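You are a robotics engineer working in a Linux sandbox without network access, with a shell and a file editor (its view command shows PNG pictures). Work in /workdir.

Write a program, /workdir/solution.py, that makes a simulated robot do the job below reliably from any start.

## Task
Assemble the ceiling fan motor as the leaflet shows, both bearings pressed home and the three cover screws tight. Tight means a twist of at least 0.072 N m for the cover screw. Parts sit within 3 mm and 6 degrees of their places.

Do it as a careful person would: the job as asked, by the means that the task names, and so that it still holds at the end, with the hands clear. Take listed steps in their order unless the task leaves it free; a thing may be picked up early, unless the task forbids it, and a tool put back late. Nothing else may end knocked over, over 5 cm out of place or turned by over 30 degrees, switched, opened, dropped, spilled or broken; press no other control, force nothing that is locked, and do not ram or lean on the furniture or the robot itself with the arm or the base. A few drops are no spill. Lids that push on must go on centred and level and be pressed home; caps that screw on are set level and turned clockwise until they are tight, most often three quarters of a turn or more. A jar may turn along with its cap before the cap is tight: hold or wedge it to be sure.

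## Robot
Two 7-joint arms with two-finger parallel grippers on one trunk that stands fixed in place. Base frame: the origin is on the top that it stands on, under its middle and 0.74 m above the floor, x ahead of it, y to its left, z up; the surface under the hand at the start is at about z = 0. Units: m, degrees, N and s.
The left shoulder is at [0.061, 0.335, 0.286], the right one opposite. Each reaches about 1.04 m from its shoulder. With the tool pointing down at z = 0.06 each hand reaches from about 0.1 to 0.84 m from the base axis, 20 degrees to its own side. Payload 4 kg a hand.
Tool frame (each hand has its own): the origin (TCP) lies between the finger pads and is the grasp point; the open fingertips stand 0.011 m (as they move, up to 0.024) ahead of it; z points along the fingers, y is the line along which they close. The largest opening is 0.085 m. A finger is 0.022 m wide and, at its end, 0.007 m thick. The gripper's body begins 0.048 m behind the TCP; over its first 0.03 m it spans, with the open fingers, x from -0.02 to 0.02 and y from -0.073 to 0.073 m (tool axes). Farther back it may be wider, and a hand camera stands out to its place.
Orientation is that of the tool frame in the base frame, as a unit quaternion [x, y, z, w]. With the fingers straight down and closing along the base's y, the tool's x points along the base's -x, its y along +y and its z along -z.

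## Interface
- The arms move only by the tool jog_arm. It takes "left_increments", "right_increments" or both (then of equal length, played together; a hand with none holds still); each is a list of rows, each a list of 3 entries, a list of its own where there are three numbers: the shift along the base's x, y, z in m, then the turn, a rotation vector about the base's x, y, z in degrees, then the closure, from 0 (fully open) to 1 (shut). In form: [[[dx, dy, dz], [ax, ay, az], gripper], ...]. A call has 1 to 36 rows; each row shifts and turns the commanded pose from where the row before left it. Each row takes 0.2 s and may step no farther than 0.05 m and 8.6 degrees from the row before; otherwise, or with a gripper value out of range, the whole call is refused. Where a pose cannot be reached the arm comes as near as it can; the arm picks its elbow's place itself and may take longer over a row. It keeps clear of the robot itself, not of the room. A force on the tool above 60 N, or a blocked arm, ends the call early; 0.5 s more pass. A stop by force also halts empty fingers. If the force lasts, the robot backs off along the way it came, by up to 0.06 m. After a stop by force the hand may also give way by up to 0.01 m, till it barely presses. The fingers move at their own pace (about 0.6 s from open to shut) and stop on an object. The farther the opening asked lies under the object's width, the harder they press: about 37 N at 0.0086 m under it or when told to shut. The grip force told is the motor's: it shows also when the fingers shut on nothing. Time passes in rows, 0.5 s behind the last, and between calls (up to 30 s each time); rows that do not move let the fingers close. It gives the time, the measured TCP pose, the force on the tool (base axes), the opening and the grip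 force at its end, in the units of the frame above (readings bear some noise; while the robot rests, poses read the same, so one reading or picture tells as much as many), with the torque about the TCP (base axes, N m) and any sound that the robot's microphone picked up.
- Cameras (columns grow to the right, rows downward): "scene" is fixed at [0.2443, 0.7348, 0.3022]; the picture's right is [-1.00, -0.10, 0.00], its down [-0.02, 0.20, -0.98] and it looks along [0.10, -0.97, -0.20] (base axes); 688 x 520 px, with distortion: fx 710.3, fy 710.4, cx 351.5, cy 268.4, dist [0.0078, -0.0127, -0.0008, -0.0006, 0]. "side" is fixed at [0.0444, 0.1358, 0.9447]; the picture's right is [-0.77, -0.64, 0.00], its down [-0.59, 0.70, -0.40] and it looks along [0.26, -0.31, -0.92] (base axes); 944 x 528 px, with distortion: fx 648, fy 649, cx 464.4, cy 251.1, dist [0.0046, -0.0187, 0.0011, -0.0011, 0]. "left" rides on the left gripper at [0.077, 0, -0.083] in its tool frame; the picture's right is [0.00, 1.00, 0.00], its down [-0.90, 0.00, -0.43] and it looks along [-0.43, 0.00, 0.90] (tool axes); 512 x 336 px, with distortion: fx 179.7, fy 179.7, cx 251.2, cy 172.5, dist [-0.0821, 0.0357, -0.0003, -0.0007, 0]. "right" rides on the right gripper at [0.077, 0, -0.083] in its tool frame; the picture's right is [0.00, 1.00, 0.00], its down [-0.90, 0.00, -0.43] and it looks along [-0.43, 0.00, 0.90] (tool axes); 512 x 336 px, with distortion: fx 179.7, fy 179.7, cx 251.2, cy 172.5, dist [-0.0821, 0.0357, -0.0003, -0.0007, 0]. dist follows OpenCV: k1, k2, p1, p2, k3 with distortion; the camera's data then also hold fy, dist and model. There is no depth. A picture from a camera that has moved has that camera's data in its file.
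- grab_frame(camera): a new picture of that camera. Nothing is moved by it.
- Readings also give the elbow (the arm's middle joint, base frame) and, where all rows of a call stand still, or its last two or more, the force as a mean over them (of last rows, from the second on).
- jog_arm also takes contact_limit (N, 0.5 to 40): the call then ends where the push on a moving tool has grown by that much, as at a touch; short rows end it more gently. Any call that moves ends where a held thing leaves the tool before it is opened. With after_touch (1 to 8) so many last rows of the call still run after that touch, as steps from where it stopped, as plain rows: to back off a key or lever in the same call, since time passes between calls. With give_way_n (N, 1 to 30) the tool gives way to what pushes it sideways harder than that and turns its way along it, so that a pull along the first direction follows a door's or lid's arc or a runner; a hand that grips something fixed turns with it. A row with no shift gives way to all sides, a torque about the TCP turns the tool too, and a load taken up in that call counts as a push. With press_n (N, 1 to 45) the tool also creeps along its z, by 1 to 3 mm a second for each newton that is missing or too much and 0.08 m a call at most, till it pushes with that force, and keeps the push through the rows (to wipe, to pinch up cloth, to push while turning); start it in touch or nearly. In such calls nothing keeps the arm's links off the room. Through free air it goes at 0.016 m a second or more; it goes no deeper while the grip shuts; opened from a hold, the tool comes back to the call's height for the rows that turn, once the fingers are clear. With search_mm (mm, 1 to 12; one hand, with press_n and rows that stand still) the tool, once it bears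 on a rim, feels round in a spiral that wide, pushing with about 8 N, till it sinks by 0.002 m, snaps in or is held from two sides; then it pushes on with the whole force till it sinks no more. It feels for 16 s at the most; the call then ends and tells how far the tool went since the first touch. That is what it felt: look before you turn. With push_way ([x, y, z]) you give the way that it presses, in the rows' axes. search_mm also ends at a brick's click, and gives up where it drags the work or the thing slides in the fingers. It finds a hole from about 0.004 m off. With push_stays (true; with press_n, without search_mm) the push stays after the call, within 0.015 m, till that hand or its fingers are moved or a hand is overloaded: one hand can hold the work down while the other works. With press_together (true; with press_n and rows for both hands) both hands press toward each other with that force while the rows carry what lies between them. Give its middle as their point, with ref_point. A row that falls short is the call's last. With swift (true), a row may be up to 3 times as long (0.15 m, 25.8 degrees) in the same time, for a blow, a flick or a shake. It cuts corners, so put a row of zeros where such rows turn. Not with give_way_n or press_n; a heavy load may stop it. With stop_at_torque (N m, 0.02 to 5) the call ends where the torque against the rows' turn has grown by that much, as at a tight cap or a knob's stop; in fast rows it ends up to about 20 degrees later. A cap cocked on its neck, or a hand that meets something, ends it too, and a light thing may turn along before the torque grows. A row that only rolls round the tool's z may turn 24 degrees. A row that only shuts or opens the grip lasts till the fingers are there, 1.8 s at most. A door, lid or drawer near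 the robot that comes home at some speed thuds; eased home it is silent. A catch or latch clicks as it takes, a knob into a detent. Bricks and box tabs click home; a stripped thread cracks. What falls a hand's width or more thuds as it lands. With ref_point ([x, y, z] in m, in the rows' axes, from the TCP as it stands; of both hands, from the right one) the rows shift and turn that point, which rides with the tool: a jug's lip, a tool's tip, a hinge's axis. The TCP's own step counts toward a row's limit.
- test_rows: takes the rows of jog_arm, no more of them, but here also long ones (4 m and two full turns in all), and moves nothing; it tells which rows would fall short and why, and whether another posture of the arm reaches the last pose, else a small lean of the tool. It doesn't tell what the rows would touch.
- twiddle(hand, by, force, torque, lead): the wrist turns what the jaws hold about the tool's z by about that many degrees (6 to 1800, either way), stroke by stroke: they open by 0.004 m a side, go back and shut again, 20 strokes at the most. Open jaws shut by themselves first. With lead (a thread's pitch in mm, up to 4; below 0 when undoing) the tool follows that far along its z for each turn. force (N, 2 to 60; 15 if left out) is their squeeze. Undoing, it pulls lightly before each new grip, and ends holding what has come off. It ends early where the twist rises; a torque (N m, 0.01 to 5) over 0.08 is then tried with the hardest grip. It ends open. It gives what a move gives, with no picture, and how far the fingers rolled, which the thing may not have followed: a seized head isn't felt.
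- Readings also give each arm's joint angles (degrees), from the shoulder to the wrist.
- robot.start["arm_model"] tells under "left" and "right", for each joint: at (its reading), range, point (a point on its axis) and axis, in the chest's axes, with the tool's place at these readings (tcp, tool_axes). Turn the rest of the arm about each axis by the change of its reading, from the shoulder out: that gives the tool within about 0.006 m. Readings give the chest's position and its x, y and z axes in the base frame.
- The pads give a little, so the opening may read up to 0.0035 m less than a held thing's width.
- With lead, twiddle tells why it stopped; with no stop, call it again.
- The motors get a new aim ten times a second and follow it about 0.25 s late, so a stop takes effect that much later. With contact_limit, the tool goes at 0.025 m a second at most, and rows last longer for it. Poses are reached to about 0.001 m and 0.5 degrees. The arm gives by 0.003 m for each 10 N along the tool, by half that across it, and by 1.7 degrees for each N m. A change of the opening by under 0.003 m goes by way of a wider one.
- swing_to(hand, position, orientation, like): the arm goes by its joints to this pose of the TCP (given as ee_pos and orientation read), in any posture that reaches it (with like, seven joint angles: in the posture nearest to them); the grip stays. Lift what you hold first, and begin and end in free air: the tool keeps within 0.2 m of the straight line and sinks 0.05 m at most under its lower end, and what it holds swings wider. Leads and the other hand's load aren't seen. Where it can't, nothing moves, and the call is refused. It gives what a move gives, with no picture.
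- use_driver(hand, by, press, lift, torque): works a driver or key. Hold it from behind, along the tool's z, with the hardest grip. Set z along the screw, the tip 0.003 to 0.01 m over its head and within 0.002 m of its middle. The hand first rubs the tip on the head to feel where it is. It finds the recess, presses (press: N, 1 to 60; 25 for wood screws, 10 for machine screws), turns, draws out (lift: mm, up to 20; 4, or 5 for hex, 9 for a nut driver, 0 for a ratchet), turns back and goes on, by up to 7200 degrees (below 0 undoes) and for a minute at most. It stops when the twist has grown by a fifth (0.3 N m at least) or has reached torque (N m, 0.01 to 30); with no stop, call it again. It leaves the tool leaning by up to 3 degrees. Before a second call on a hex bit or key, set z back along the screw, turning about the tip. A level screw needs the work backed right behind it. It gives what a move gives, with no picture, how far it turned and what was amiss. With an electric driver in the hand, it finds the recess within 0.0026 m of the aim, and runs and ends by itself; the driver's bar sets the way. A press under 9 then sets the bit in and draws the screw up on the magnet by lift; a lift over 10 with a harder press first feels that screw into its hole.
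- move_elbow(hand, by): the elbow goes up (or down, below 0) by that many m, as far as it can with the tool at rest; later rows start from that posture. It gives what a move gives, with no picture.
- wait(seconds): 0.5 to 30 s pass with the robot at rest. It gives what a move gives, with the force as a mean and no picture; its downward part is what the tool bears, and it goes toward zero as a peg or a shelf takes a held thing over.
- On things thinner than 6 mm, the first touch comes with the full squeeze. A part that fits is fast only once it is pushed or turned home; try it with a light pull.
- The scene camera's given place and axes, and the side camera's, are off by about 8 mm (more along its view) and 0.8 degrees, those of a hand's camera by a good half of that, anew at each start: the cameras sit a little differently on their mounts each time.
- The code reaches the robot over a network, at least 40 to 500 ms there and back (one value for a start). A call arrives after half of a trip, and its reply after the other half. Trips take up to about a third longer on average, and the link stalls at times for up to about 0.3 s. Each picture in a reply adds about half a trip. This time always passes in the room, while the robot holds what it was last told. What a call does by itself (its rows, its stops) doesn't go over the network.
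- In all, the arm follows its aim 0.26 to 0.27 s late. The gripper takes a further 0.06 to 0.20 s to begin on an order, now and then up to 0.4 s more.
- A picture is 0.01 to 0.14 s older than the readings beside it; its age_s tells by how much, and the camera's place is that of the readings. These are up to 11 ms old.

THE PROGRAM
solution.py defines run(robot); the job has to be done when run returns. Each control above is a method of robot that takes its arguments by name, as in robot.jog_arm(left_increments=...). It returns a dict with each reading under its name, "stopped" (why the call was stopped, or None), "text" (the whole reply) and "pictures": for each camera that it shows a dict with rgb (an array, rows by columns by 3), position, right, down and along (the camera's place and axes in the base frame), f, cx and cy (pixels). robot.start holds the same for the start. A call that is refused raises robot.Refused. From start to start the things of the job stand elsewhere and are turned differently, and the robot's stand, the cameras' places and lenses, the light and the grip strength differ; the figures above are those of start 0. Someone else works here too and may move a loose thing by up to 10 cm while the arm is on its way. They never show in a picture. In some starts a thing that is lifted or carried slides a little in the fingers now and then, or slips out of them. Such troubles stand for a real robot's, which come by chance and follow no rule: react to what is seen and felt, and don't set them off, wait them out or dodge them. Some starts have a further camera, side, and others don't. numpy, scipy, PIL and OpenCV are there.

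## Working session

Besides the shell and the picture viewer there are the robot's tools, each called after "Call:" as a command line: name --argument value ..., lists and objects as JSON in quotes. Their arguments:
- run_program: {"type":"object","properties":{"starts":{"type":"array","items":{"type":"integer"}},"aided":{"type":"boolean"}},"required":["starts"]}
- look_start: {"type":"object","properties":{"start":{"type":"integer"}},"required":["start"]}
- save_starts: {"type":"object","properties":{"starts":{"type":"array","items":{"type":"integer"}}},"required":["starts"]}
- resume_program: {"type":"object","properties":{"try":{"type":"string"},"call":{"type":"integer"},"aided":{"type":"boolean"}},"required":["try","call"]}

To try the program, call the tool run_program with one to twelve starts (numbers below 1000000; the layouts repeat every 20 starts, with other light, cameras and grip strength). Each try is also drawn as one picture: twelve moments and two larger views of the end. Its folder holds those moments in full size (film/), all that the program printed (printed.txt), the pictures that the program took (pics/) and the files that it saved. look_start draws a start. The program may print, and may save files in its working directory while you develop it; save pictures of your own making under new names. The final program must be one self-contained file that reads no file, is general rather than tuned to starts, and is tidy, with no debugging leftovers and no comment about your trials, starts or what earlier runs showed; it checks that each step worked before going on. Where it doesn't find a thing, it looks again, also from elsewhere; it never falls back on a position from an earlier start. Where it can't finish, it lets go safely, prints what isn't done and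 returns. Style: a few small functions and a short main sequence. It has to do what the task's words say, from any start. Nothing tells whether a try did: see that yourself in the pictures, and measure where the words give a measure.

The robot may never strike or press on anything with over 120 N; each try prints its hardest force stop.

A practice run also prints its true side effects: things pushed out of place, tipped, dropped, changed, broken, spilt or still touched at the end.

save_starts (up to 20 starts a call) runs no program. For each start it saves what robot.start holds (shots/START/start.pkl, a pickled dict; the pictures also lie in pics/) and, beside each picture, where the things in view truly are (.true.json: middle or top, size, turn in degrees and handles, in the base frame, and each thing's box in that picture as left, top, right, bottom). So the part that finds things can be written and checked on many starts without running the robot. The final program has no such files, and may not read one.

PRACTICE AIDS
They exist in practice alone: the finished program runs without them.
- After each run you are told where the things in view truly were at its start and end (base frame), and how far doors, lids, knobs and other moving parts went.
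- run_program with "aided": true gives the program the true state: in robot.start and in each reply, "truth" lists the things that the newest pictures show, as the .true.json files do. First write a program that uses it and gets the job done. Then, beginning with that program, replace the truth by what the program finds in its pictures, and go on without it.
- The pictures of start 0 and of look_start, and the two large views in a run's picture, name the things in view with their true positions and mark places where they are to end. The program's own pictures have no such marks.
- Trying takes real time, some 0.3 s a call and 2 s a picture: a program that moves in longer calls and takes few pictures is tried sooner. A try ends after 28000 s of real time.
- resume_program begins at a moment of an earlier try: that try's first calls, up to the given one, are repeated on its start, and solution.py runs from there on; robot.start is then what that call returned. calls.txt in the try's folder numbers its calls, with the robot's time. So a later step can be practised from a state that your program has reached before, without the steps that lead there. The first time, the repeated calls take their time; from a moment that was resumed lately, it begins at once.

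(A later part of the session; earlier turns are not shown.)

```bash
cd /workdir; cat > tab.py <<'E'
import json,glob,pickle,numpy as np
for s in range(20):
    th={}
    cams=[]
    for f in sorted(glob.glob(f'shots/{s}/pics/*.true.json')):
        cams.append(f.split('_')[-1].split('.')[0])
        for t in json.load(open(f))['things']:
            th[(t['name'],tuple(t['centre']))]=t
    st=pickle.load(open(f'shots/{s}/start.pkl','rb'))
    print('=== start',s,len(cams), 'L',st['left_ee_pos'],'R',st['right_ee_pos'], 'scene',st['pictures']['scene']['position'])
    out=[]
    for k in sorted(th):
        t=th[k]
        if 'sleeve' in k[0] or k[0]=='cover screw' or 'screwdr' in k[0]: continue
        out.append('%s(%.3f,%.3f,%.3f|%d|%d)'%(''.join(w[:3] for w in t['name'].split()),*t['centre'],t['yaw'],t['tilt']))
    print('    ',' '.join(out))
E
python3 tab.py
```

```text
=== start 0 4 L [0.536, 0.0897, 0.3035] R [0.4658, -0.2807, 0.2968] scene [0.2443 0.7348 0.3022]
     ceifanmotlea(0.637,-0.080,0.133|-90|0) gredussea(0.231,-0.133,0.005|180|0) larredbea(0.187,0.086,0.006|75|0) lowmotcov(0.360,-0.080,0.018|-90|0) rotrin(0.251,-0.306,0.009|102|0) shibea(0.440,0.400,0.005|-90|0) smablabea(0.201,0.006,0.005|68|0) stablo(0.430,-0.264,0.008|-81|0) uppmotcov(0.415,0.145,0.021|-70|0) wousta(0.430,-0.264,0.061|-81|0)
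=== start 1 4 L [0.4354, 0.1479, 0.312] R [0.4078, -0.2124, 0.3514] scene [0.0597 0.7484 0.3509]
     ceifanmotlea(0.637,-0.080,0.133|-90|0) gredussea(0.465,-0.225,0.005|-128|0) larredbea(0.204,-0.091,0.006|-160|0) lowmotcov(0.360,-0.080,0.018|-90|0) rotrin(0.204,-0.280,0.009|20|0) smablabea(0.240,0.102,0.005|-173|0) stablo(0.448,-0.332,0.008|-109|0) uppmotcov(0.419,0.141,0.021|-74|0) wousta(0.448,-0.332,0.061|-109|0)
=== start 2 4 L [0.452, -0.085, 0.2807] R [0.4197, -0.4659, 0.3478] scene [-0.1798 -0.8679  0.7507]
     gredussea(0.151,-0.381,0.005|120|0) larredbea(0.208,-0.230,0.006|-36|0) lowmotcov(0.360,-0.380,0.018|-90|0) rotrin(0.187,-0.592,0.009|164|0) shibea(0.440,0.100,0.005|-90|0) smablabea(0.288,-0.184,0.005|179|0) uppmotcov(0.423,-0.142,0.021|-79|0) wousta(0.459,-0.609,0.056|-86|19)
=== start 3 4 L [0.4599, -0.0086, 0.3602] R [0.4163, -0.4692, 0.3231] scene [ 0.8398 -0.959   0.7487]
     ceifanmotlea(0.708,-0.094,0.133|-45|0) gredussea(0.591,-0.449,0.005|-77|0) larredbea(0.439,-0.487,0.006|-173|0) lowmotcov(0.523,-0.297,0.018|-45|0) rotrin(0.570,-0.620,0.009|57|0) shibea(0.240,0.099,0.005|-45|0) smablabea(0.345,-0.430,0.005|101|0) uppmotcov(0.375,-0.161,0.021|57|0) wousta(0.703,-0.347,0.056|-118|19)
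=== start 4 4 L [0.4511, 0.0888, 0.2651] R [0.4477, -0.3081, 0.3128] scene [-0.0576  0.3859  0.8986]
     ceifanmotlea(0.633,-0.068,0.133|-90|0) gredussea(0.102,-0.246,0.005|139|0) larredbea(0.229,-0.145,0.006|-35|0) lowmotcov(0.360,-0.080,0.018|-90|0) rotrin(0.263,-0.294,0.009|-158|0) smablabea(0.159,0.043,0.005|-87|0) stablo(0.450,-0.290,0.008|-90|0) uppmotcov(0.369,0.144,0.021|-82|0) wousta(0.472,-0.374,0.056|-107|19)
=== start 5 4 L [0.439, 0.1355, 0.3369] R [0.4319, -0.3301, 0.3173] scene [0.4973 0.678  0.5352]
     ceifanmotlea(0.637,-0.080,0.133|-90|0) gredussea(0.435,-0.210,0.005|-154|0) larredbea(0.212,-0.011,0.006|86|0) lowmotcov(0.360,-0.080,0.018|-90|0) rotrin(0.218,-0.261,0.009|-85|0) smablabea(0.125,-0.057,0.005|20|0) stablo(0.454,-0.292,0.008|-94|0) uppmotcov(0.287,0.138,0.021|106|0) wousta(0.445,-0.372,0.056|68|19)
=== start 6 4 L [0.4599, -0.0041, 0.3599] R [0.4332, -0.6153, 0.2856] scene [ 0.6815 -0.8686  0.9049]
     ceifanmotlea(0.715,-0.098,0.133|-44|0) gredussea(0.375,-0.490,0.005|-91|0) larredbea(0.276,-0.241,0.006|-8|0) lowmotcov(0.523,-0.297,0.018|-45|0) rotrin(0.518,-0.592,0.009|-89|0) shibea(0.240,0.099,0.005|-45|0) smablabea(0.212,-0.141,0.005|47|0) uppmotcov(0.409,-0.138,0.021|-137|0) wousta(0.765,-0.431,0.056|93|19)
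=== start 7 4 L [0.4596, -0.0188, 0.3601] R [0.4445, -0.5723, 0.2613] scene [-0.0058  0.2119  0.8202]
     ceifanmotlea(0.637,-0.380,0.133|-90|0) gredussea(0.178,-0.370,0.005|-19|0) larredbea(0.181,-0.124,0.006|11|0) lowmotcov(0.360,-0.380,0.018|-90|0) rotrin(0.172,-0.599,0.009|-20|0) smablabea(0.191,-0.255,0.005|157|0) stablo(0.437,-0.606,0.008|-104|0) uppmotcov(0.363,-0.123,0.021|-84|0) wousta(0.437,-0.606,0.061|-104|0)
=== start 8 4 L [0.4537, -0.0752, 0.36] R [0.4452, -0.6343, 0.2685] scene [-0.1515 -0.9817  0.675 ]
     ceifanmotlea(0.637,-0.380,0.133|-90|0) gredussea(0.133,-0.398,0.005|57|0) larredbea(0.174,-0.312,0.006|140|0) lowmotcov(0.360,-0.380,0.018|-90|0) rotrin(0.163,-0.570,0.009|28|0) smablabea(0.251,-0.238,0.005|-26|0) stablo(0.471,-0.532,0.008|-107|0) uppmotcov(0.411,-0.178,0.021|81|0) wousta(0.415,-0.609,0.056|65|19)
=== start 9 4 L [0.4592, -0.0174, 0.36] R [0.4608, -0.5248, 0.3396] scene [ 0.8375 -1.3578  1.4148]
     ceifanmotlea(0.717,-0.100,0.133|-43|0) gredussea(0.495,-0.445,0.005|-78|0) larredbea(0.221,-0.361,0.006|129|0) lowmotcov(0.523,-0.297,0.018|-45|0) rotrin(0.589,-0.619,0.009|-111|0) shibea(0.240,0.099,0.005|-45|0) smablabea(0.311,-0.338,0.005|167|0) stablo(0.736,-0.399,0.008|-35|0) uppmotcov(0.385,-0.112,0.021|-34|0) wousta(0.736,-0.399,0.061|-35|0)
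=== start 10 4 L [0.4448, 0.1169, 0.3098] R [0.487, -0.2417, 0.269] scene [-0.2246  0.3841  0.7395]
     ceifanmotlea(0.638,-0.077,0.133|-90|0) gredussea(0.149,-0.131,0.005|115|0) larredbea(0.262,0.046,0.006|60|0) lowmotcov(0.360,-0.080,0.018|-90|0) rotrin(0.269,-0.289,0.009|-93|0) smablabea(0.245,0.244,0.005|-71|0) stablo(0.450,-0.290,0.008|-90|0) uppmotcov(0.431,0.129,0.021|85|0) wousta(0.444,-0.370,0.056|-137|19)
=== start 11 4 L [0.3665, 0.0846, 0.3282] R [0.3618, -0.2846, 0.3288] scene [0.6125 0.4532 0.7145]
     ceifanmotlea(0.637,-0.080,0.133|-90|0) gredussea(0.113,-0.046,0.005|50|0) larredbea(0.222,0.155,0.006|47|0) lowmotcov(0.360,-0.080,0.018|-90|0) rotrin(0.292,-0.305,0.009|112|0) smablabea(0.226,-0.124,0.005|115|0) stablo(0.456,-0.262,0.008|-92|0) uppmotcov(0.412,0.154,0.021|-76|0) wousta(0.456,-0.262,0.061|-92|0)
=== start 12 4 L [0.4515, 0.0865, 0.2851] R [0.4582, -0.2924, 0.3173] scene [0.4696 0.6823 0.4877]
     ceifanmotlea(0.637,-0.080,0.133|-90|0) gredussea(0.139,-0.133,0.005|1|0) larredbea(0.121,0.116,0.006|130|0) lowmotcov(0.360,-0.080,0.018|-90|0) rotrin(0.236,-0.296,0.009|-176|0) smablabea(0.187,0.049,0.005|10|0) stablo(0.470,-0.272,0.008|-116|0) uppmotcov(0.367,0.162,0.021|-178|0) wousta(0.412,-0.309,0.056|176|19)
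=== start 13 4 L [0.3674, 0.0813, 0.3301] R [0.4198, -0.1879, 0.3285] scene [-0.0964 -0.3888  0.8298]
     ceifanmotlea(0.637,-0.080,0.133|-90|0) gredussea(0.210,-0.078,0.005|-77|0) larredbea(0.175,-0.015,0.006|17|0) lowmotcov(0.360,-0.080,0.018|-90|0) rotrin(0.223,-0.257,0.009|-6|0) smablabea(0.239,0.032,0.005|-122|0) stablo(0.461,-0.290,0.008|-69|0) uppmotcov(0.408,0.172,0.021|-76|0) wousta(0.374,-0.277,0.056|-25|19)
=== start 14 4 L [0.369, -0.0729, 0.36] R [0.4112, -0.5848, 0.3247] scene [ 0.8148 -1.4111  0.918 ]
     ceifanmotlea(0.719,-0.101,0.133|-45|0) gredussea(0.554,-0.433,0.005|126|0) larredbea(0.201,-0.241,0.006|157|0) lowmotcov(0.523,-0.297,0.018|-45|0) rotrin(0.508,-0.631,0.009|58|0) shibea(0.240,0.099,0.005|-45|0) smablabea(0.391,-0.402,0.005|-70|0) uppmotcov(0.393,-0.111,0.021|-33|0) wousta(0.813,-0.442,0.056|110|19)
=== start 15 4 L [0.4565, 0.0563, 0.2609] R [0.5067, -0.3521, 0.2527] scene [0.2593 0.7762 0.3303]
     ceifanmotlea(0.638,-0.086,0.133|-92|0) gredussea(0.236,-0.144,0.005|-82|0) larredbea(0.256,0.087,0.006|-117|0) lowmotcov(0.360,-0.080,0.018|-90|0) rotrin(0.235,-0.284,0.009|-172|0) smablabea(0.160,-0.044,0.005|-39|0) stablo(0.467,-0.320,0.008|-92|0) uppmotcov(0.424,0.140,0.021|80|0) wousta(0.443,-0.253,0.056|64|19)
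=== start 16 4 L [0.4485, 0.101, 0.2547] R [0.4812, -0.3872, 0.3117] scene [0.2668 0.7863 0.3405]
     ceifanmotlea(0.638,-0.092,0.133|-91|0) gredussea(0.217,0.024,0.005|15|0) larredbea(0.243,0.078,0.006|-85|0) lowmotcov(0.360,-0.080,0.018|-90|0) rotrin(0.265,-0.278,0.009|110|0) smablabea(0.194,-0.109,0.005|56|0) stablo(0.474,-0.308,0.008|-101|0) uppmotcov(0.400,0.162,0.021|-75|0) wousta(0.444,-0.237,0.056|82|19)
=== start 17 4 L [0.3737, -0.0444, 0.3565] R [0.4012, -0.4989, 0.3591] scene [-0.0646 -0.0701  0.797 ]
     gredussea(0.407,-0.397,0.005|32|0) larredbea(0.309,-0.370,0.006|-138|0) lowmotcov(0.523,-0.297,0.018|-45|0) rotrin(0.456,-0.559,0.009|-146|0) shibea(0.240,0.099,0.005|-45|0) smablabea(0.291,-0.273,0.005|-140|0) uppmotcov(0.374,-0.116,0.021|-48|0) wousta(0.717,-0.463,0.058|25|0)
=== start 18 4 L [0.4593, 0.0244, 0.3604] R [0.4617, -0.3798, 0.3181] scene [-0.0358 -0.5181  0.8481]
     ceifanmotlea(0.637,-0.130,0.133|-90|0) gredussea(0.498,-0.235,0.005|-34|0) larredbea(0.202,0.173,0.006|-172|0) lowmotcov(0.360,-0.130,0.018|-90|0) rotrin(0.284,-0.361,0.009|135|0) smablabea(0.434,-0.255,0.005|-79|0) stablo(0.459,-0.361,0.008|-65|0) uppmotcov(0.407,0.113,0.021|100|0) wousta(0.459,-0.361,0.061|-65|0)
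=== start 19 4 L [0.4378, 0.1398, 0.2934] R [0.4558, -0.296, 0.3463] scene [-0.0609  0.3622  0.8821]
     ceifanmotlea(0.637,-0.073,0.133|-89|0) gredussea(0.294,0.043,0.005|-101|0) larredbea(0.210,0.115,0.006|38|0) lowmotcov(0.360,-0.080,0.018|-90|0) rotrin(0.186,-0.220,0.009|-89|0) smablabea(0.237,-0.116,0.005|12|0) stablo(0.475,-0.291,0.008|-89|0) uppmotcov(0.424,0.181,0.021|-90|0) wousta(0.427,-0.358,0.056|-18|19)
```

```bash
cd /workdir; mkdir -p v; python3 -c "
import cv2, numpy as np
for g in range(2):
    ims=[]
    for s in range(g*9,g*9+9):
        im=cv2.imread(f'shots/{s}/pics/000_side.png'); im=cv2.resize(im,(660,370),interpolation=cv2.INTER_AREA); cv2.putText(im,str(s),(5,25),0,0.9,(0,255,255),2); ims.append(im)
    cv2.imwrite(f'v/side{g}.png',np.vstack([np.hstack(ims[i*3:i*3+3]) for i in range(3)]))
"
```

```text
(no output)
```

View /workdir/v/side0.png

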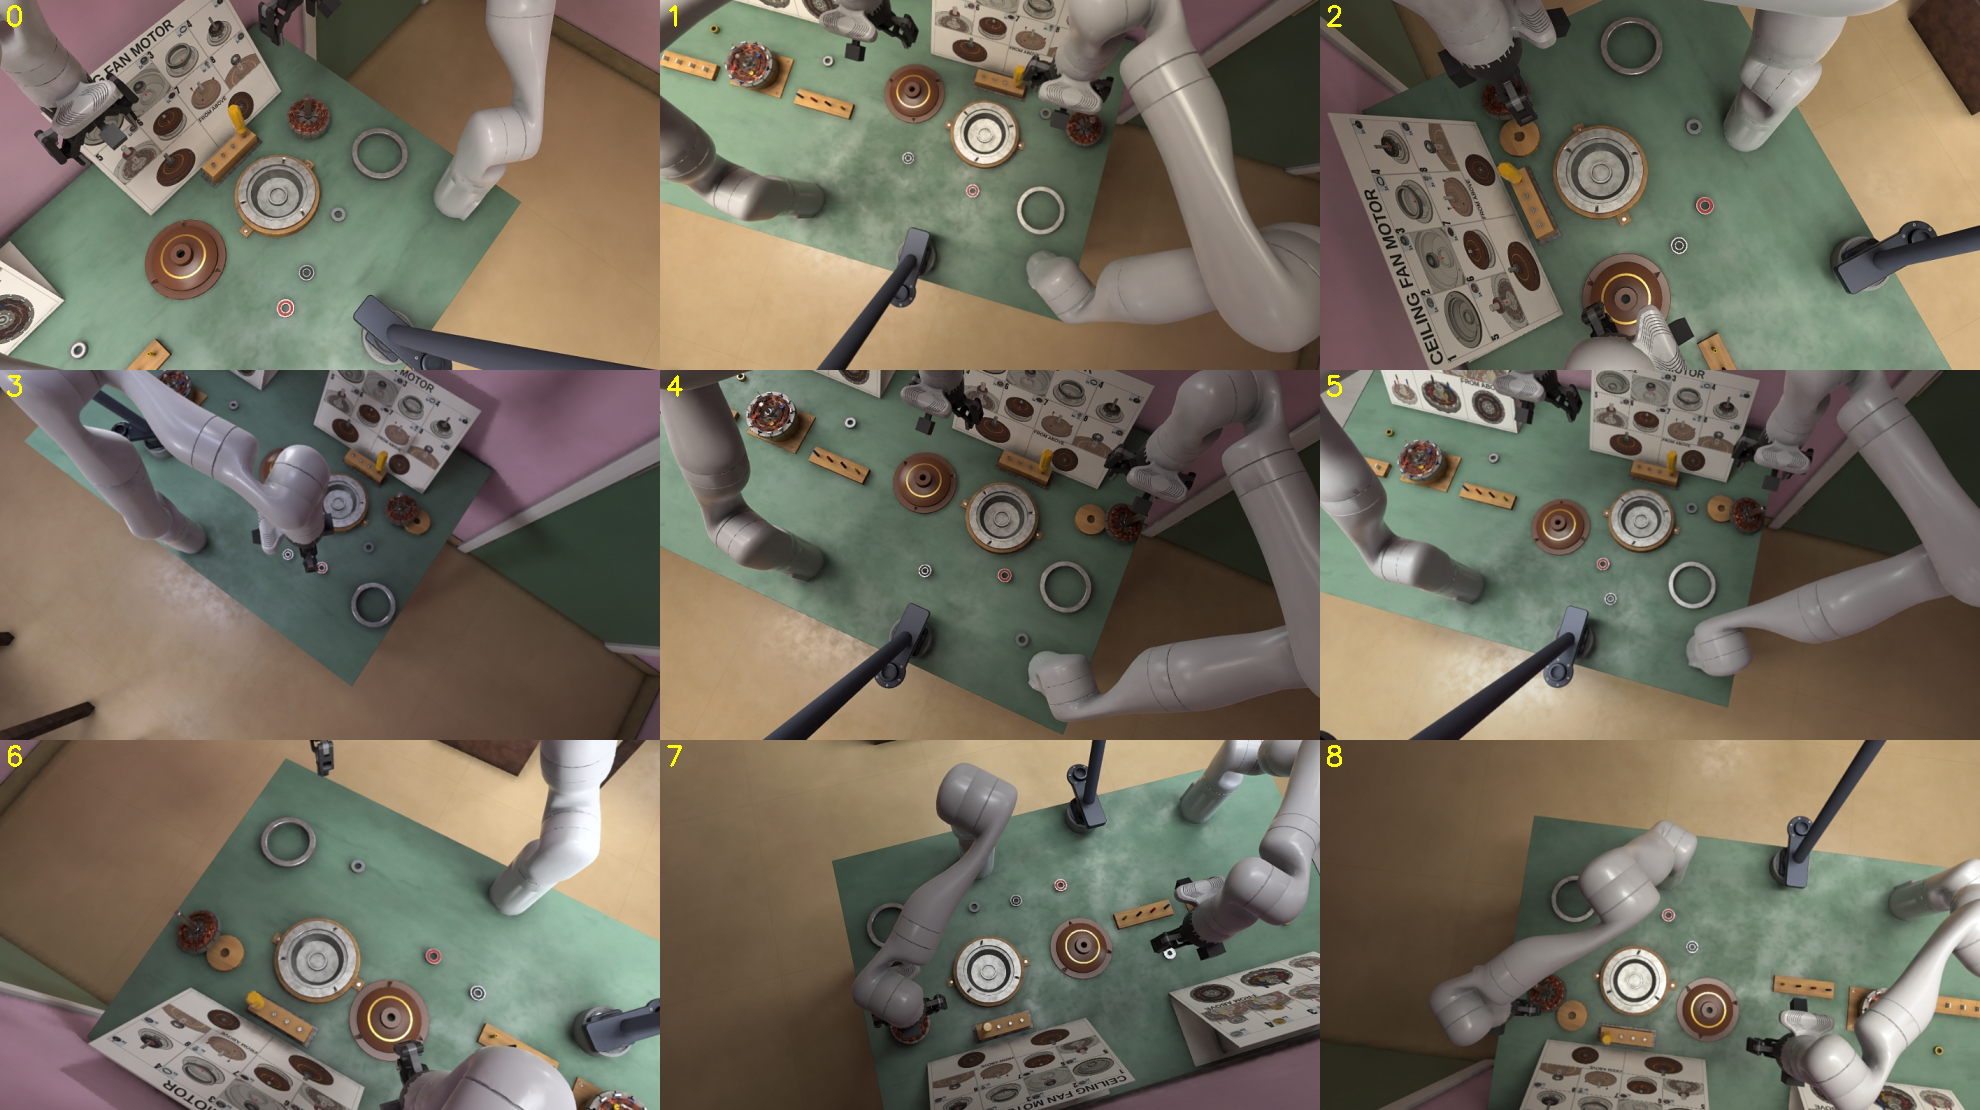

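View /workdir/v/side1.png

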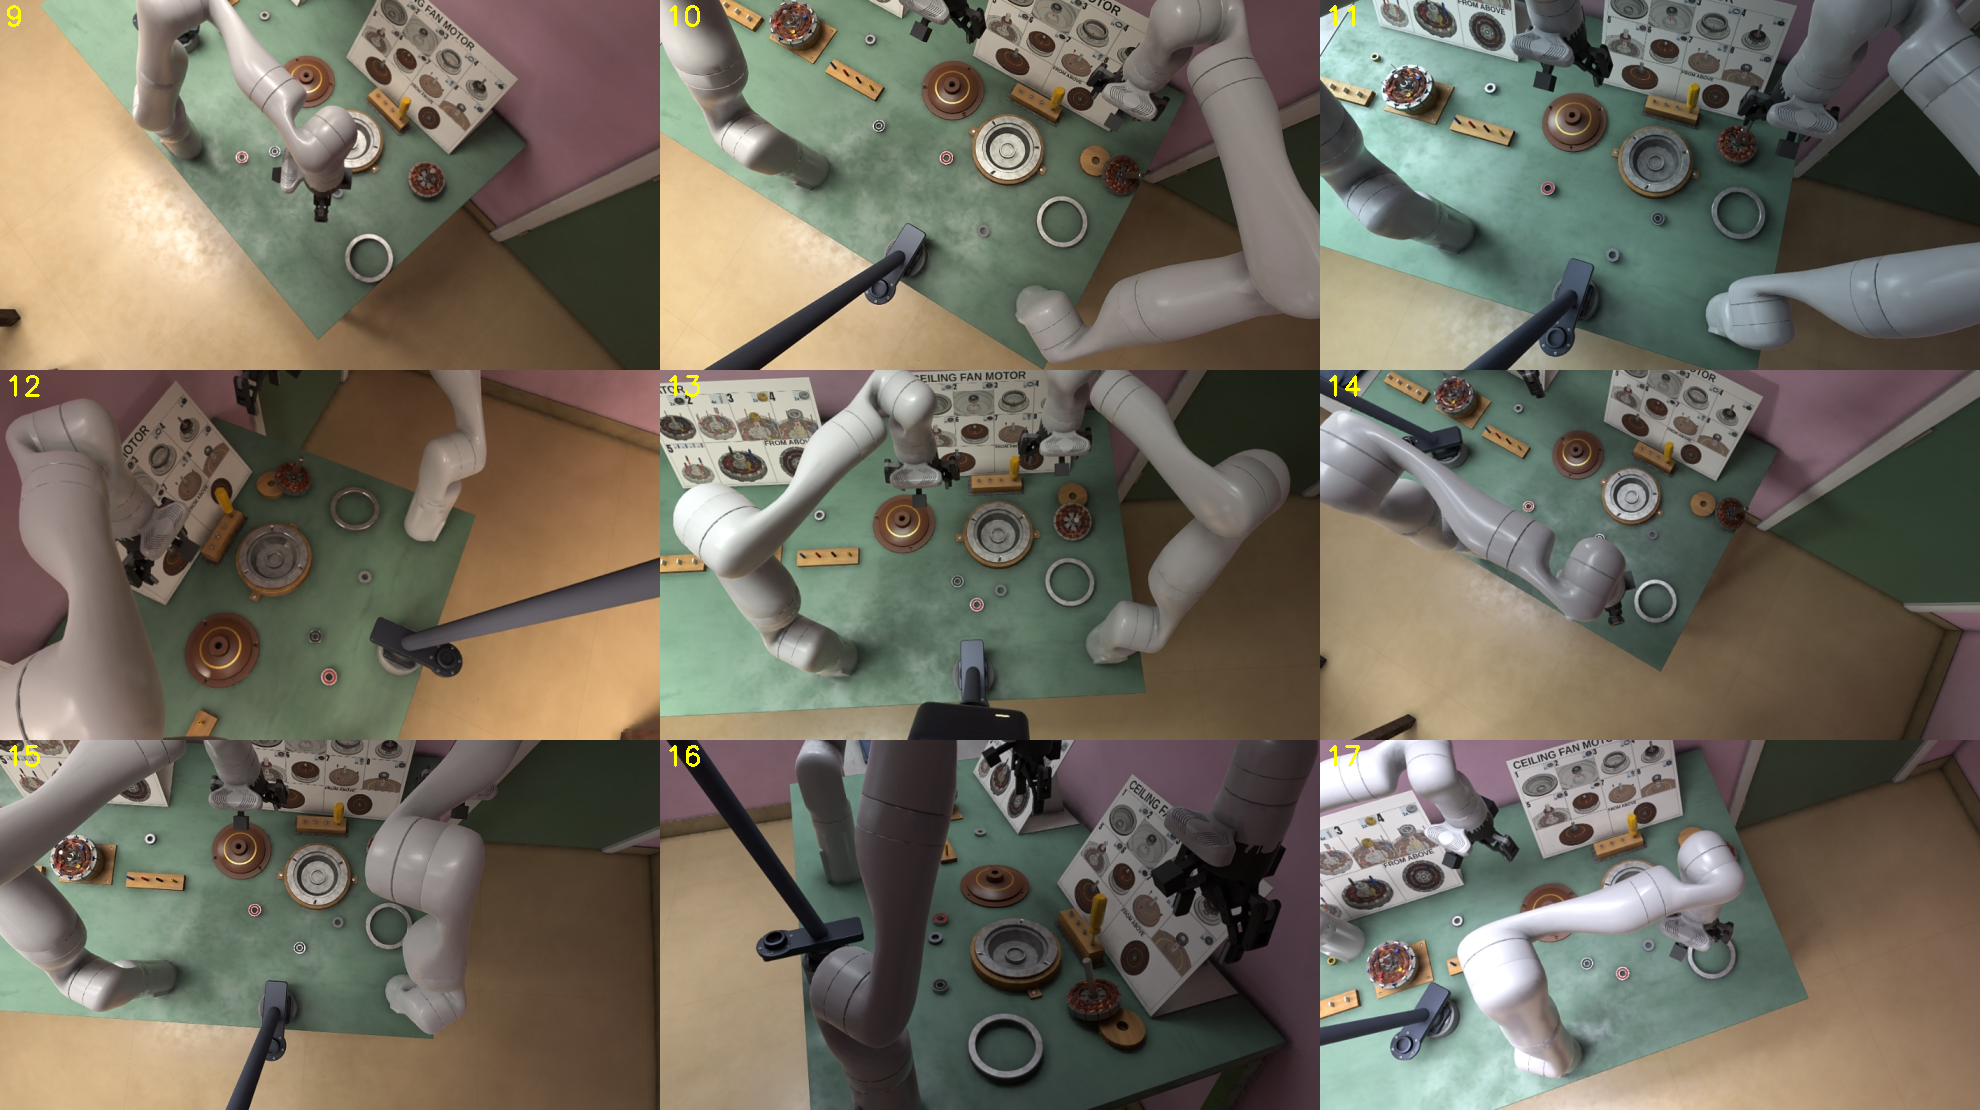

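```bash
cd /workdir; python3 -c "
import cv2, numpy as np
for g in range(2):
    ims=[]
    for s in range(g*10,g*10+10):
        im=cv2.imread(f'shots/{s}/pics/000_scene.png'); im=cv2.resize(im,(400,302),interpolation=cv2.INTER_AREA); cv2.putText(im,str(s),(5,25),0,0.9,(0,255,255),2); ims.append(im)
    globals()['g%d'%g]=np.vstack([np.hstack(ims[i*5:i*5+5]) for i in range(2)])
cv2.imwrite(f'v/scene.png',np.vstack([g0,g1]))
"
```

```text
(no output)
```

View /workdir/v/scene.png

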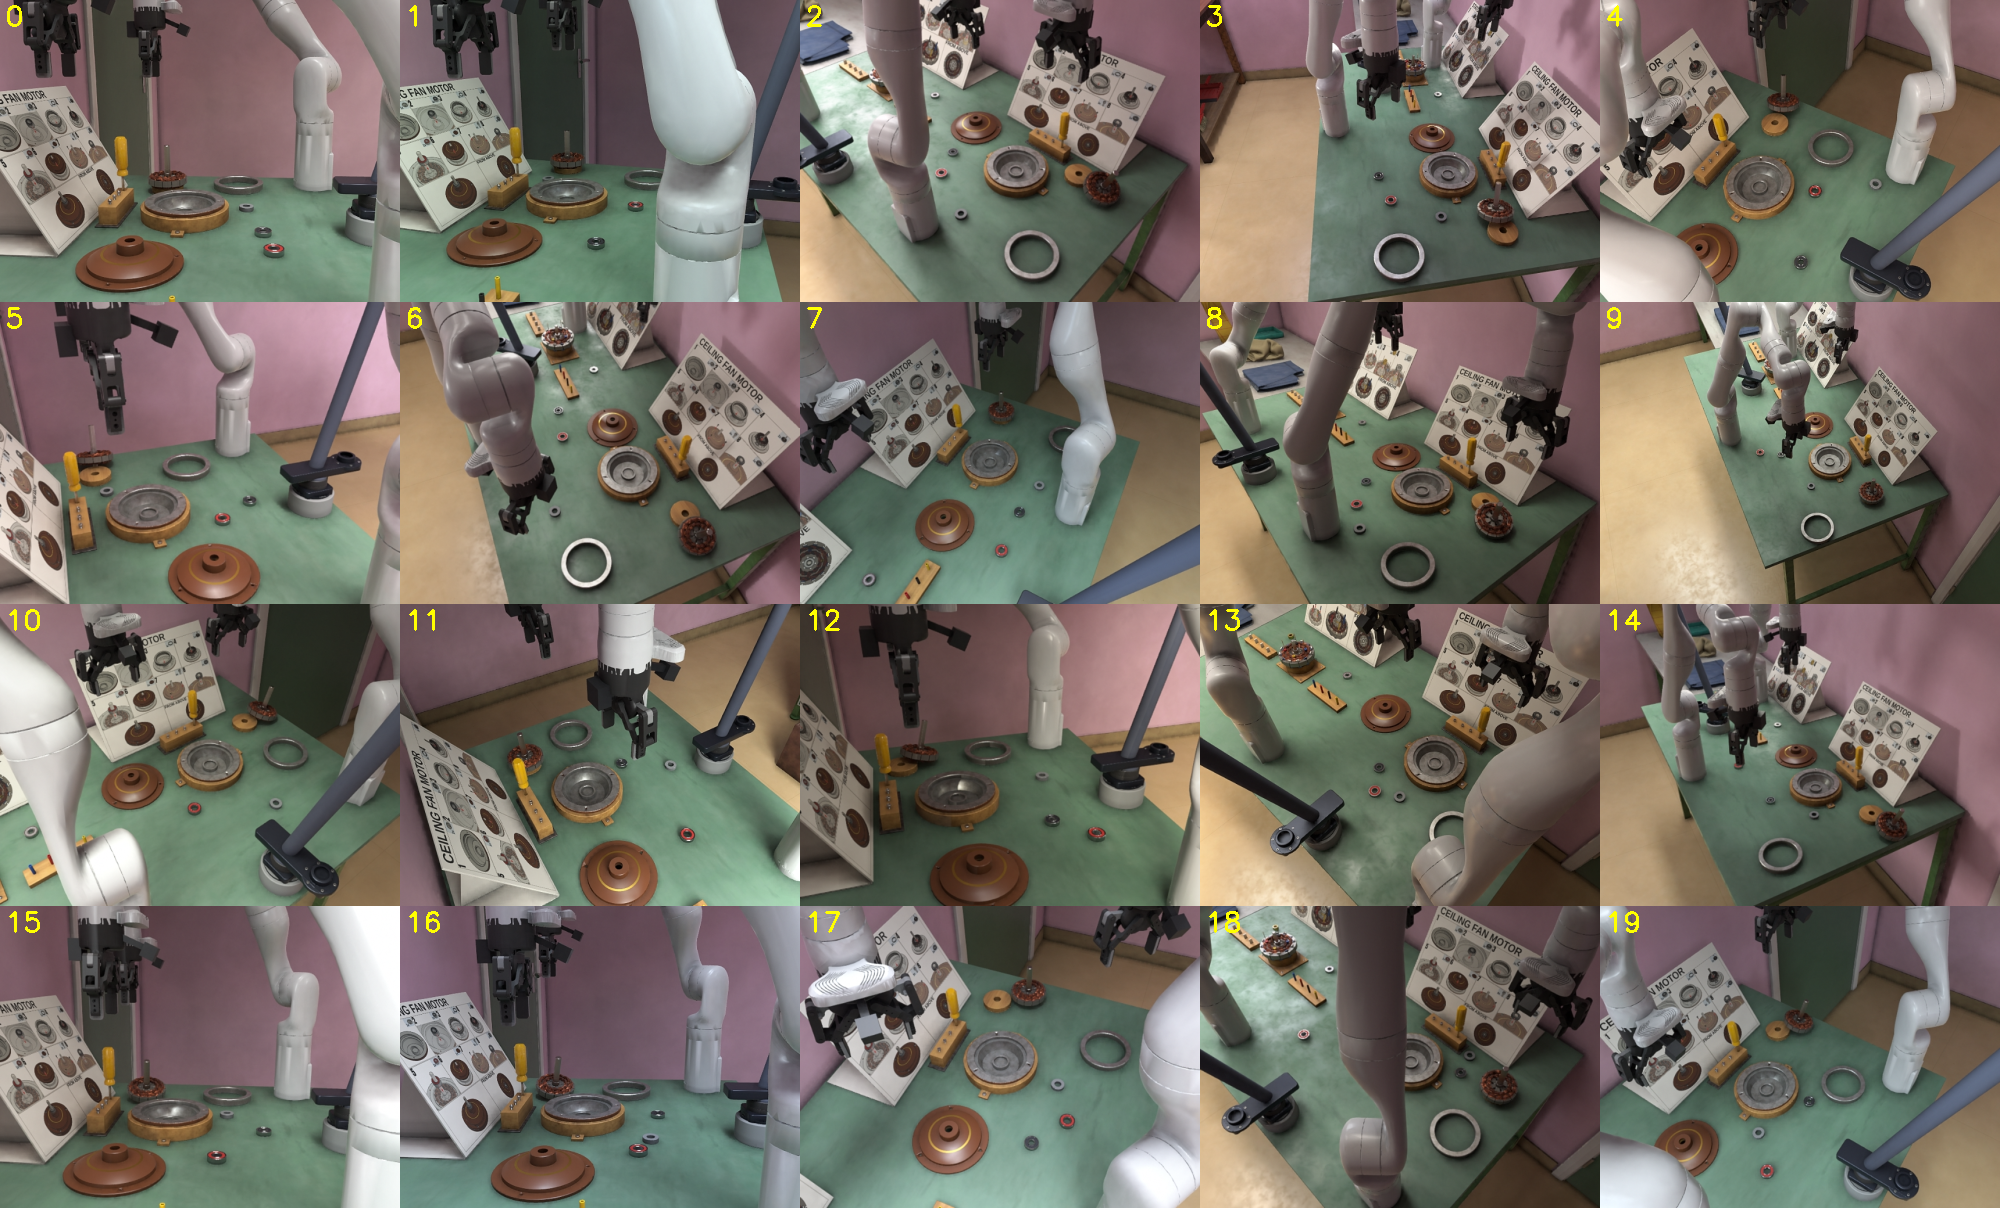

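```bash
cd /workdir; cat > lib0.py <<'E'
import numpy as np, cv2, pickle
from scipy.spatial.transform import Rotation as Rot
DOWN = Rot.from_quat([0,1,0,0])
def down(yaw=0.0, pitch=0.0):
    return Rot.from_euler('z', yaw, degrees=True) * Rot.from_euler('y', -pitch, degrees=True) * DOWN
class Bot:
    def __init__(s, robot):
        s.r = robot; s.last = robot.start; s.grip = {'left':0.0,'right':0.0}; s.n=0
    def pos(s,h): return np.array(s.last[h+'_ee_pos'],float)
    def rot(s,h): return Rot.from_quat(s.last[h+'_orientation'])
    def force(s,h): return np.array(s.last[h+'_contact_force'],float)
    def jog(s,h,rows,**k):
        s.last = s.r.jog_arm(**{h+'_increments':rows},**k); return s.last
    def move(s,h,p=None,R=None,g=None,step=0.045,turn=8.0,**k):
        p0,R0=s.pos(h),s.rot(h)
        d=(np.array(p,float)-p0) if p is not None else np.zeros(3)
        a=(R*R0.inv()).as_rotvec(degrees=True) if R is not None else np.zeros(3)
        if g is not None: s.grip[h]=g
        n=int(max(1,np.ceil(np.linalg.norm(d)/step),np.ceil(np.linalg.norm(a)/turn)))
        rows=[[(d/n).tolist(),(a/n).tolist(),s.grip[h]]]*n
        for i in range(0,n,36):
            r=s.jog(h,rows[i:i+36],**k)
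            if r['stopped']: break
        return r
    def snap(s,cam,name):
        r=s.r.grab_frame(camera=cam); p=r['pictures'][cam]
        pickle.dump({'pic':p,'read':{k:v for k,v in r.items() if k!='pictures'}},open(name+'.pkl','wb'))
        return p
E
cat lib0.py > solution.py; cat >> solution.py <<'E'
def cam_at(b,h,c,R):
    b.move(h,np.array(c)-R.apply([0.077,0,-0.083]),R)
def run(robot):
    b=Bot(robot)
    r=b.move('right',[0.35,-0.45,0.33])
    print({k:(v if k!='pictures' else list(v)) for k,v in r.items()})
    b.move('left',[0.40,0.05,0.33])
    n=np.array([-0.81,0,0.59]); u=np.array([0.59,0,0.81]); c=np.array([0.63,-0.08,0.135])
    R=down(0,28.5)
    cam_at(b,'left',c+n*0.27+u*0.03,R); b.snap('left','leaf_all')
    i=0
    for uu in (0.095,0.0):
        for yy in ((0.15,0.05,-0.05,-0.15) if uu>0.05 else (-0.15,-0.05,0.05,0.15)):
            if uu<0.05 and yy<0: dist=0.19
            else: dist=0.155
            cam_at(b,'left',c+n*dist+u*(uu+0.0)+[0,yy,0],R); print(b.last['text']); b.snap('left','leaf%d'%i); i+=1
E
```

```text
(no output)
```

Call:
run_program --starts '[0]'

```text
start 0: the program ran to its end; ended at 19 s after 20 calls; force stops 0; side effects: none; picture: runs/002_start0/film.png
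truly, at the start (base frame, m): rotor ring middle [0.251, -0.306, 0.009], turned 102.0 degrees; wound stator middle [0.43, -0.264, 0.061], turned -81.0 degrees; upper motor cover middle [0.415, 0.145, 0.021], turned -70.0 degrees; grey dust seal middle [0.231, -0.133, 0.005], turned 180.0 degrees; small black bearing middle [0.201, 0.006, 0.005], turned 68.0 degrees; large red bearing middle [0.187, 0.086, 0.006], turned 75.0 degrees; cover screw middle [0.505, -0.035, 0.041], turned -90.0 degrees; cover screw middle [0.505, -0.065, 0.041], turned -90.0 degrees; cover screw middle [0.505, -0.095, 0.041], turned -90.0 degrees; yellow screwdriver middle [0.505, -0.128, 0.083], turned -90.0 degrees; stator block middle [0.43, -0.264, 0.008], turned -81.0 degrees; ceiling fan motor leaflet middle [0.637, -0.08, 0.133], turned -90.0 degrees; lower motor cover middle [0.36, -0.08, 0.018], turned -90.0 degrees; yellow sleeve middle [0.32, 0.31, 0.03], turned -90.0 degrees; black sleeve middle [0.32, 0.35, 0.03], turned -90.0 degrees; shielded bearing middle [0.44, 0.4, 0.005], turned -90.0 degrees
truly, at the end (base frame, m): rotor ring middle [0.251, -0.306, 0.009], turned 102.0 degrees; wound stator middle [0.43, -0.264, 0.061], turned -81.0 degrees; upper motor cover middle [0.415, 0.145, 0.021], turned -70.0 degrees; grey dust seal middle [0.231, -0.133, 0.005], turned 180.0 degrees; small black bearing middle [0.201, 0.006, 0.005], turned 68.0 degrees; large red bearing middle [0.187, 0.086, 0.006], turned 75.0 degrees; cover screw middle [0.505, -0.035, 0.041], turned -90.0 degrees; cover screw middle [0.505, -0.065, 0.041], turned -90.0 degrees; cover screw middle [0.505, -0.095, 0.041], turned -90.0 degrees; ceiling fan motor leaflet middle [0.637, -0.08, 0.133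], turned -90.0 degrees; yellow screwdriver middle [0.505, -0.128, 0.083], turned -90.0 degrees; lower motor cover middle [0.36, -0.08, 0.018], turned -90.0 degrees; stator block middle [0.43, -0.264, 0.008], turned -81.0 degrees; yellow sleeve middle [0.32, 0.31, 0.03], turned -90.0 degrees; shielded bearing middle [0.44, 0.4, 0.005], turned -90.0 degrees; black sleeve middle [0.32, 0.35, 0.03], turned -90.0 degrees
00.0]
chest position: [0.0001, 0.0001, 0.2861]
chest axes: [[1.0, 0.0, 0.0], [0.0, 1.0, 0.0], [0.0, 0.0, 1.0]]
t: 15.6
left_ee_pos: [0.5831, -0.1292, 0.2105]
left_orientation: [0.002, 0.969, -0.004, 0.246]
left_contact_force: [-0.8, 0.9, 0.0]
left_ft_torque: [0.0, 0.0, -0.03]
left_grip_width: 0.0851
left_grip_force: 0.0
left_joint angles: [41.3, 46.1, -19.4, 64.3, 42.8, 59.3, 108.6]
left_elbow: [0.2895, 0.1363, 0.5795]
right_ee_pos: [0.3504, -0.4516, 0.3276]
right_orientation: [0.001, 1.0, 0.001, 0.001]
right_contact_force: [-0.1, 0.8, 0.0]
right_ft_torque: [-0.01, 0.02, 0.0]
right_grip_width: 0.0853
right_grip_force: 0.1
right_joint angles: [-85.5, 38.3, -107.4, 100.2, 36.3, 92.4, 155.6]
right_elbow: [0.0686, -0.5852, 0.6238]
left joints allow a turn about the tool's z of: [70.0, -340.0]
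chest position: [0.0001, 0.0001, 0.2861]
chest axes: [[1.0, 0.0, 0.0], [0.0, 1.0, 0.0], [0.0, 0.0, 1.0]]
t: 17.2
left_ee_pos: [0.6109, -0.0314, 0.1905]
left_orientation: [-0.001, 0.969, 0.002, 0.245]
left_contact_force: [-0.3, -0.6, -0.1]
left_ft_torque: [0.02, -0.04, 0.05]
left_grip_width: 0.0851
left_grip_force: 0.1
left_joint angles: [31.2, 40.9, -19.0, 78.5, 44.0, 48.9, 110.3]
left_elbow: [0.2989, 0.1917, 0.6044]
right_ee_pos: [0.3504, -0.4516, 0.3277]
right_orientation: [0.001, 1.0, 0.0, 0.0]
right_contact_force: [0.3, 0.3, -0.9]
right_ft_torque: [-0.04, 0.02, 0.0]
right_grip_width: 0.0853
right_grip_force: 0.0
right_joint angles: [-85.5, 38.3, -107.3, 100.2, 36.3, 92.4, 155.6]
right_elbow: [0.0684, -0.5867, 0.6228]
left joints allow a turn about the tool's z of: [70.0, -360.0]
chest position: [0.0001, 0.0001, 0.2861]
chest axes: [[1.0, 0.0001, 0.0], [-0.0001, 1.0, 0.0], [0.0, 0.0, 1.0]]
t: 18.8
left_ee_pos: [0.612, 0.0706, 0.1893]
left_orientation: [0.0, 0.969, 0.001, 0.246]
left_contact_force: [-0.8, -0.2, 0.0]
left_ft_torque: [-0.04, -0.05, -0.05]
left_grip_width: 0.0851
left_grip_force: 0.0
left_joint angles: [20.0, 33.9, -19.6, 92.4, 44.7, 39.1, 114.2]
left_elbow: [0.2808, 0.2557, 0.6364]
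right_ee_pos: [0.3504, -0.4516, 0.3277]
right_orientation: [0.001, 1.0, 0.0, 0.0]
right_contact_force: [0.4, -0.3, 0.7]
right_ft_torque: [0.0, 0.0, 0.0]
right_grip_width: 0.0853
right_grip_force: 0.0
right_joint angles: [-85.5, 38.3, -107.4, 100.2, 36.3, 92.4, 155.6]
right_elbow: [0.0684, -0.5867, 0.6228]
left joints allow a turn about the tool's z of: [70.0, -360.0]
chest position: [0.0001, 0.0001, 0.2861]
chest axes: [[1.0, 0.0001, 0.0], [-0.0001, 1.0, 0.0], [0.0, 0.0, 1.0]]
```

```bash
cd /workdir; ls runs/002_start0 runs/002_start0/*/; head -c 2500 runs/002_start0/printed.txt; cat runs/002_start0/calls.txt; python3 -c "
import pickle,cv2,numpy as np
d='runs/002_start0/'
import glob
f=lambda n: cv2.rotate(pickle.load(open(glob.glob(d+'**/'+n+'.pkl',recursive=True)[0],'rb'))['pic']['rgb'][:,:,::-1].copy(),cv2.ROTATE_180)
cv2.imwrite('v/leaf_all.png',cv2.resize(f('leaf_all'),None,fx=3,fy=3,interpolation=cv2.INTER_CUBIC))
for g,idx in enumerate(([0,1,2,3],[7,6,5,4])):
    ims=[cv2.resize(f('leaf%d'%i)[60:,96:416],None,fx=3,fy=3,interpolation=cv2.INTER_CUBIC) for i in idx]
    cv2.imwrite('v/leaf_%d.png'%g,np.vstack([np.hstack(ims[:2]),np.hstack(ims[2:])]))
"
```

```text
runs/002_start0:
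calls.txt
film
film.png
leaf0.pkl
leaf1.pkl
leaf2.pkl
leaf3.pkl
leaf4.pkl
leaf5.pkl
leaf6.pkl
leaf7.pkl
leaf_all.pkl
pics
printed.txt
solution.py

runs/002_start0/film/:
00_0s.png
01_0s.png
02_6s.png
03_6s.png
04_6s.png
05_12s.png
06_12s.png
07_19s.png
08_19s.png
09_19s.png
10_19s.png
11_19s.png

runs/002_start0/pics/:
000_left.json
000_left.png
000_right.json
000_right.png
000_scene.json
000_scene.png
000_side.json
000_side.png
005_left.json
005_left.png
007_left.json
007_left.png
009_left.json
009_left.png
011_left.json
011_left.png
014_left.json
014_left.png
016_left.json
016_left.png
018_left.json
018_left.png
020_left.json
020_left.png
023_left.json
023_left.png
{'stopped': None, 'text': "t: 2.5\nleft_ee_pos: [0.536, 0.0899, 0.3033]\nleft_orientation: [0.0, 1.0, 0.0, 0.0]\nleft_contact_force: [-0.6, -0.7, 0.0]\nleft_ft_torque: [-0.01, -0.01, 0.0]\nleft_grip_width: 0.0851\nleft_grip_force: 0.1\nleft_joint angles: [11.5, 34.6, -29.9, 63.5, 16.5, 85.8, 141.9]\nleft_elbow: [0.2943, 0.2896, 0.6334]\nright_ee_pos: [0.3504, -0.4517, 0.3277]\nright_orientation: [0.001, 1.0, 0.0, 0.0]\nright_contact_force: [0.0, -0.5, 0.1]\nright_ft_torque: [-0.02, 0.0, 0.0]\nright_grip_width: 0.0853\nright_grip_force: 0.0\nright_joint angles: [-85.5, 38.3, -107.3, 100.1, 36.3, 92.4, 155.6]\nright_elbow: [0.0686, -0.5852, 0.6238]\nright joints allow a turn about the tool's z of: [360.0, -40.0]\nchest position: [0.0001, 0.0001, 0.2861]\nchest axes: [[1.0, 0.0, 0.0], [0.0, 1.0, 0.0], [0.0, 0.0, 1.0]]", 't': 2.5, 'left_ee_pos': [0.536, 0.0899, 0.3033], 'left_orientation': [0.0, 1.0, 0.0, 0.0], 'left_contact_force': [-0.6, -0.7, 0.0], 'left_ft_torque': [-0.01, -0.01, 0.0], 'left_grip_width': 0.0851, 'left_grip_force': 0.1, 'left_joint angles': [11.5, 34.6, -29.9, 63.5, 16.5, 85.8, 141.9], 'left_elbow':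 [0.2943, 0.2896, 0.6334], 'right_ee_pos': [0.3504, -0.4517, 0.3277], 'right_orientation': [0.001, 1.0, 0.0, 0.0], 'right_contact_force': [0.0, -0.5, 0.1], 'right_ft_torque': [-0.02, 0.0, 0.0], 'right_grip_width': 0.0853, 'right_grip_force': 0.0, 'right_joint angles': [-85.5, 38.3, -107.3, 100.1, 36.3, 92.4, 155.6], 'right_elbow': [0.0686, -0.5852, 0.6238], "right joints allow a turn about the tool's z of": [360.0, -40.0], 'chest position': [0.0001, 0.0001, 0.2861], 'chest axes': [[1.0, 0.0, 0.0], [0.0, 1.0, 0.0], [0.0, 0.0, 1.0]], 'pictures': []}
t: 7.4
left_ee_pos: [0.6664, 0.0738, 0.2693]
left_orientation: [-0.001, 0.969, -0.003, 0.248]
left_contact_force: [-0.3, -1.2, -0.5]
left_ft_torque: [-0.01, -0.03, 0.01]
left_grip_width: 0.0851
left_grip_force: 0.0
left_joint angles: [14.5, 35.0, -25.7, 75.4, 37.9, 52.3, 128.7]
left_elbow: [0.2936, 0.2732, 0.6323]
right_ee_pos: [0.3503, -0.4517, 0.3277]
right_orientation: [0.001, 1.0, 0.0, 0.001]
right_contact_force: [0.8, 0.5, -0.5]
right_ft_torque: [0.02, 0.03, -0.02]
right_grip_width: 0.0853
right_grip_force: 0.1
right_joint angles: [-85.5, 38.3, -107.4, 100.2, 36.3, 92.4, 155.6]
right_elbow: [0.0686, -0.5852, 0.6238]
left joints allow a turn about the tool's z of: [50.0, -360.0]
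chest position: [0.0001, 0.0001, 0.2861]
chest axes: [[1.0, 0.0001, 0.0], [-0.0001, 1.0, 0.0], [0.0, 0.0, 1.0]]
t: 8.8
lef1 2.5 s jog_arm
2 4.0 s jog_arm
3 5.7 s jog_arm
4 5.7 s grab_frame
5 7.4 s jog_arm
6 7.5 s grab_frame
7 8.8 s jog_arm
8 8.9 s grab_frame
9 10.5 s jog_arm
10 10.6 s grab_frame
11 12.4 s jog_arm
12 12.5 s grab_frame
13 14.2 s jog_arm
14 14.3 s grab_frame
15 15.6 s jog_arm
16 15.7 s grab_frame
17 17.2 s jog_arm
18 17.3 s grab_frame
19 18.8 s jog_arm
20 19.0 s grab_frame
```

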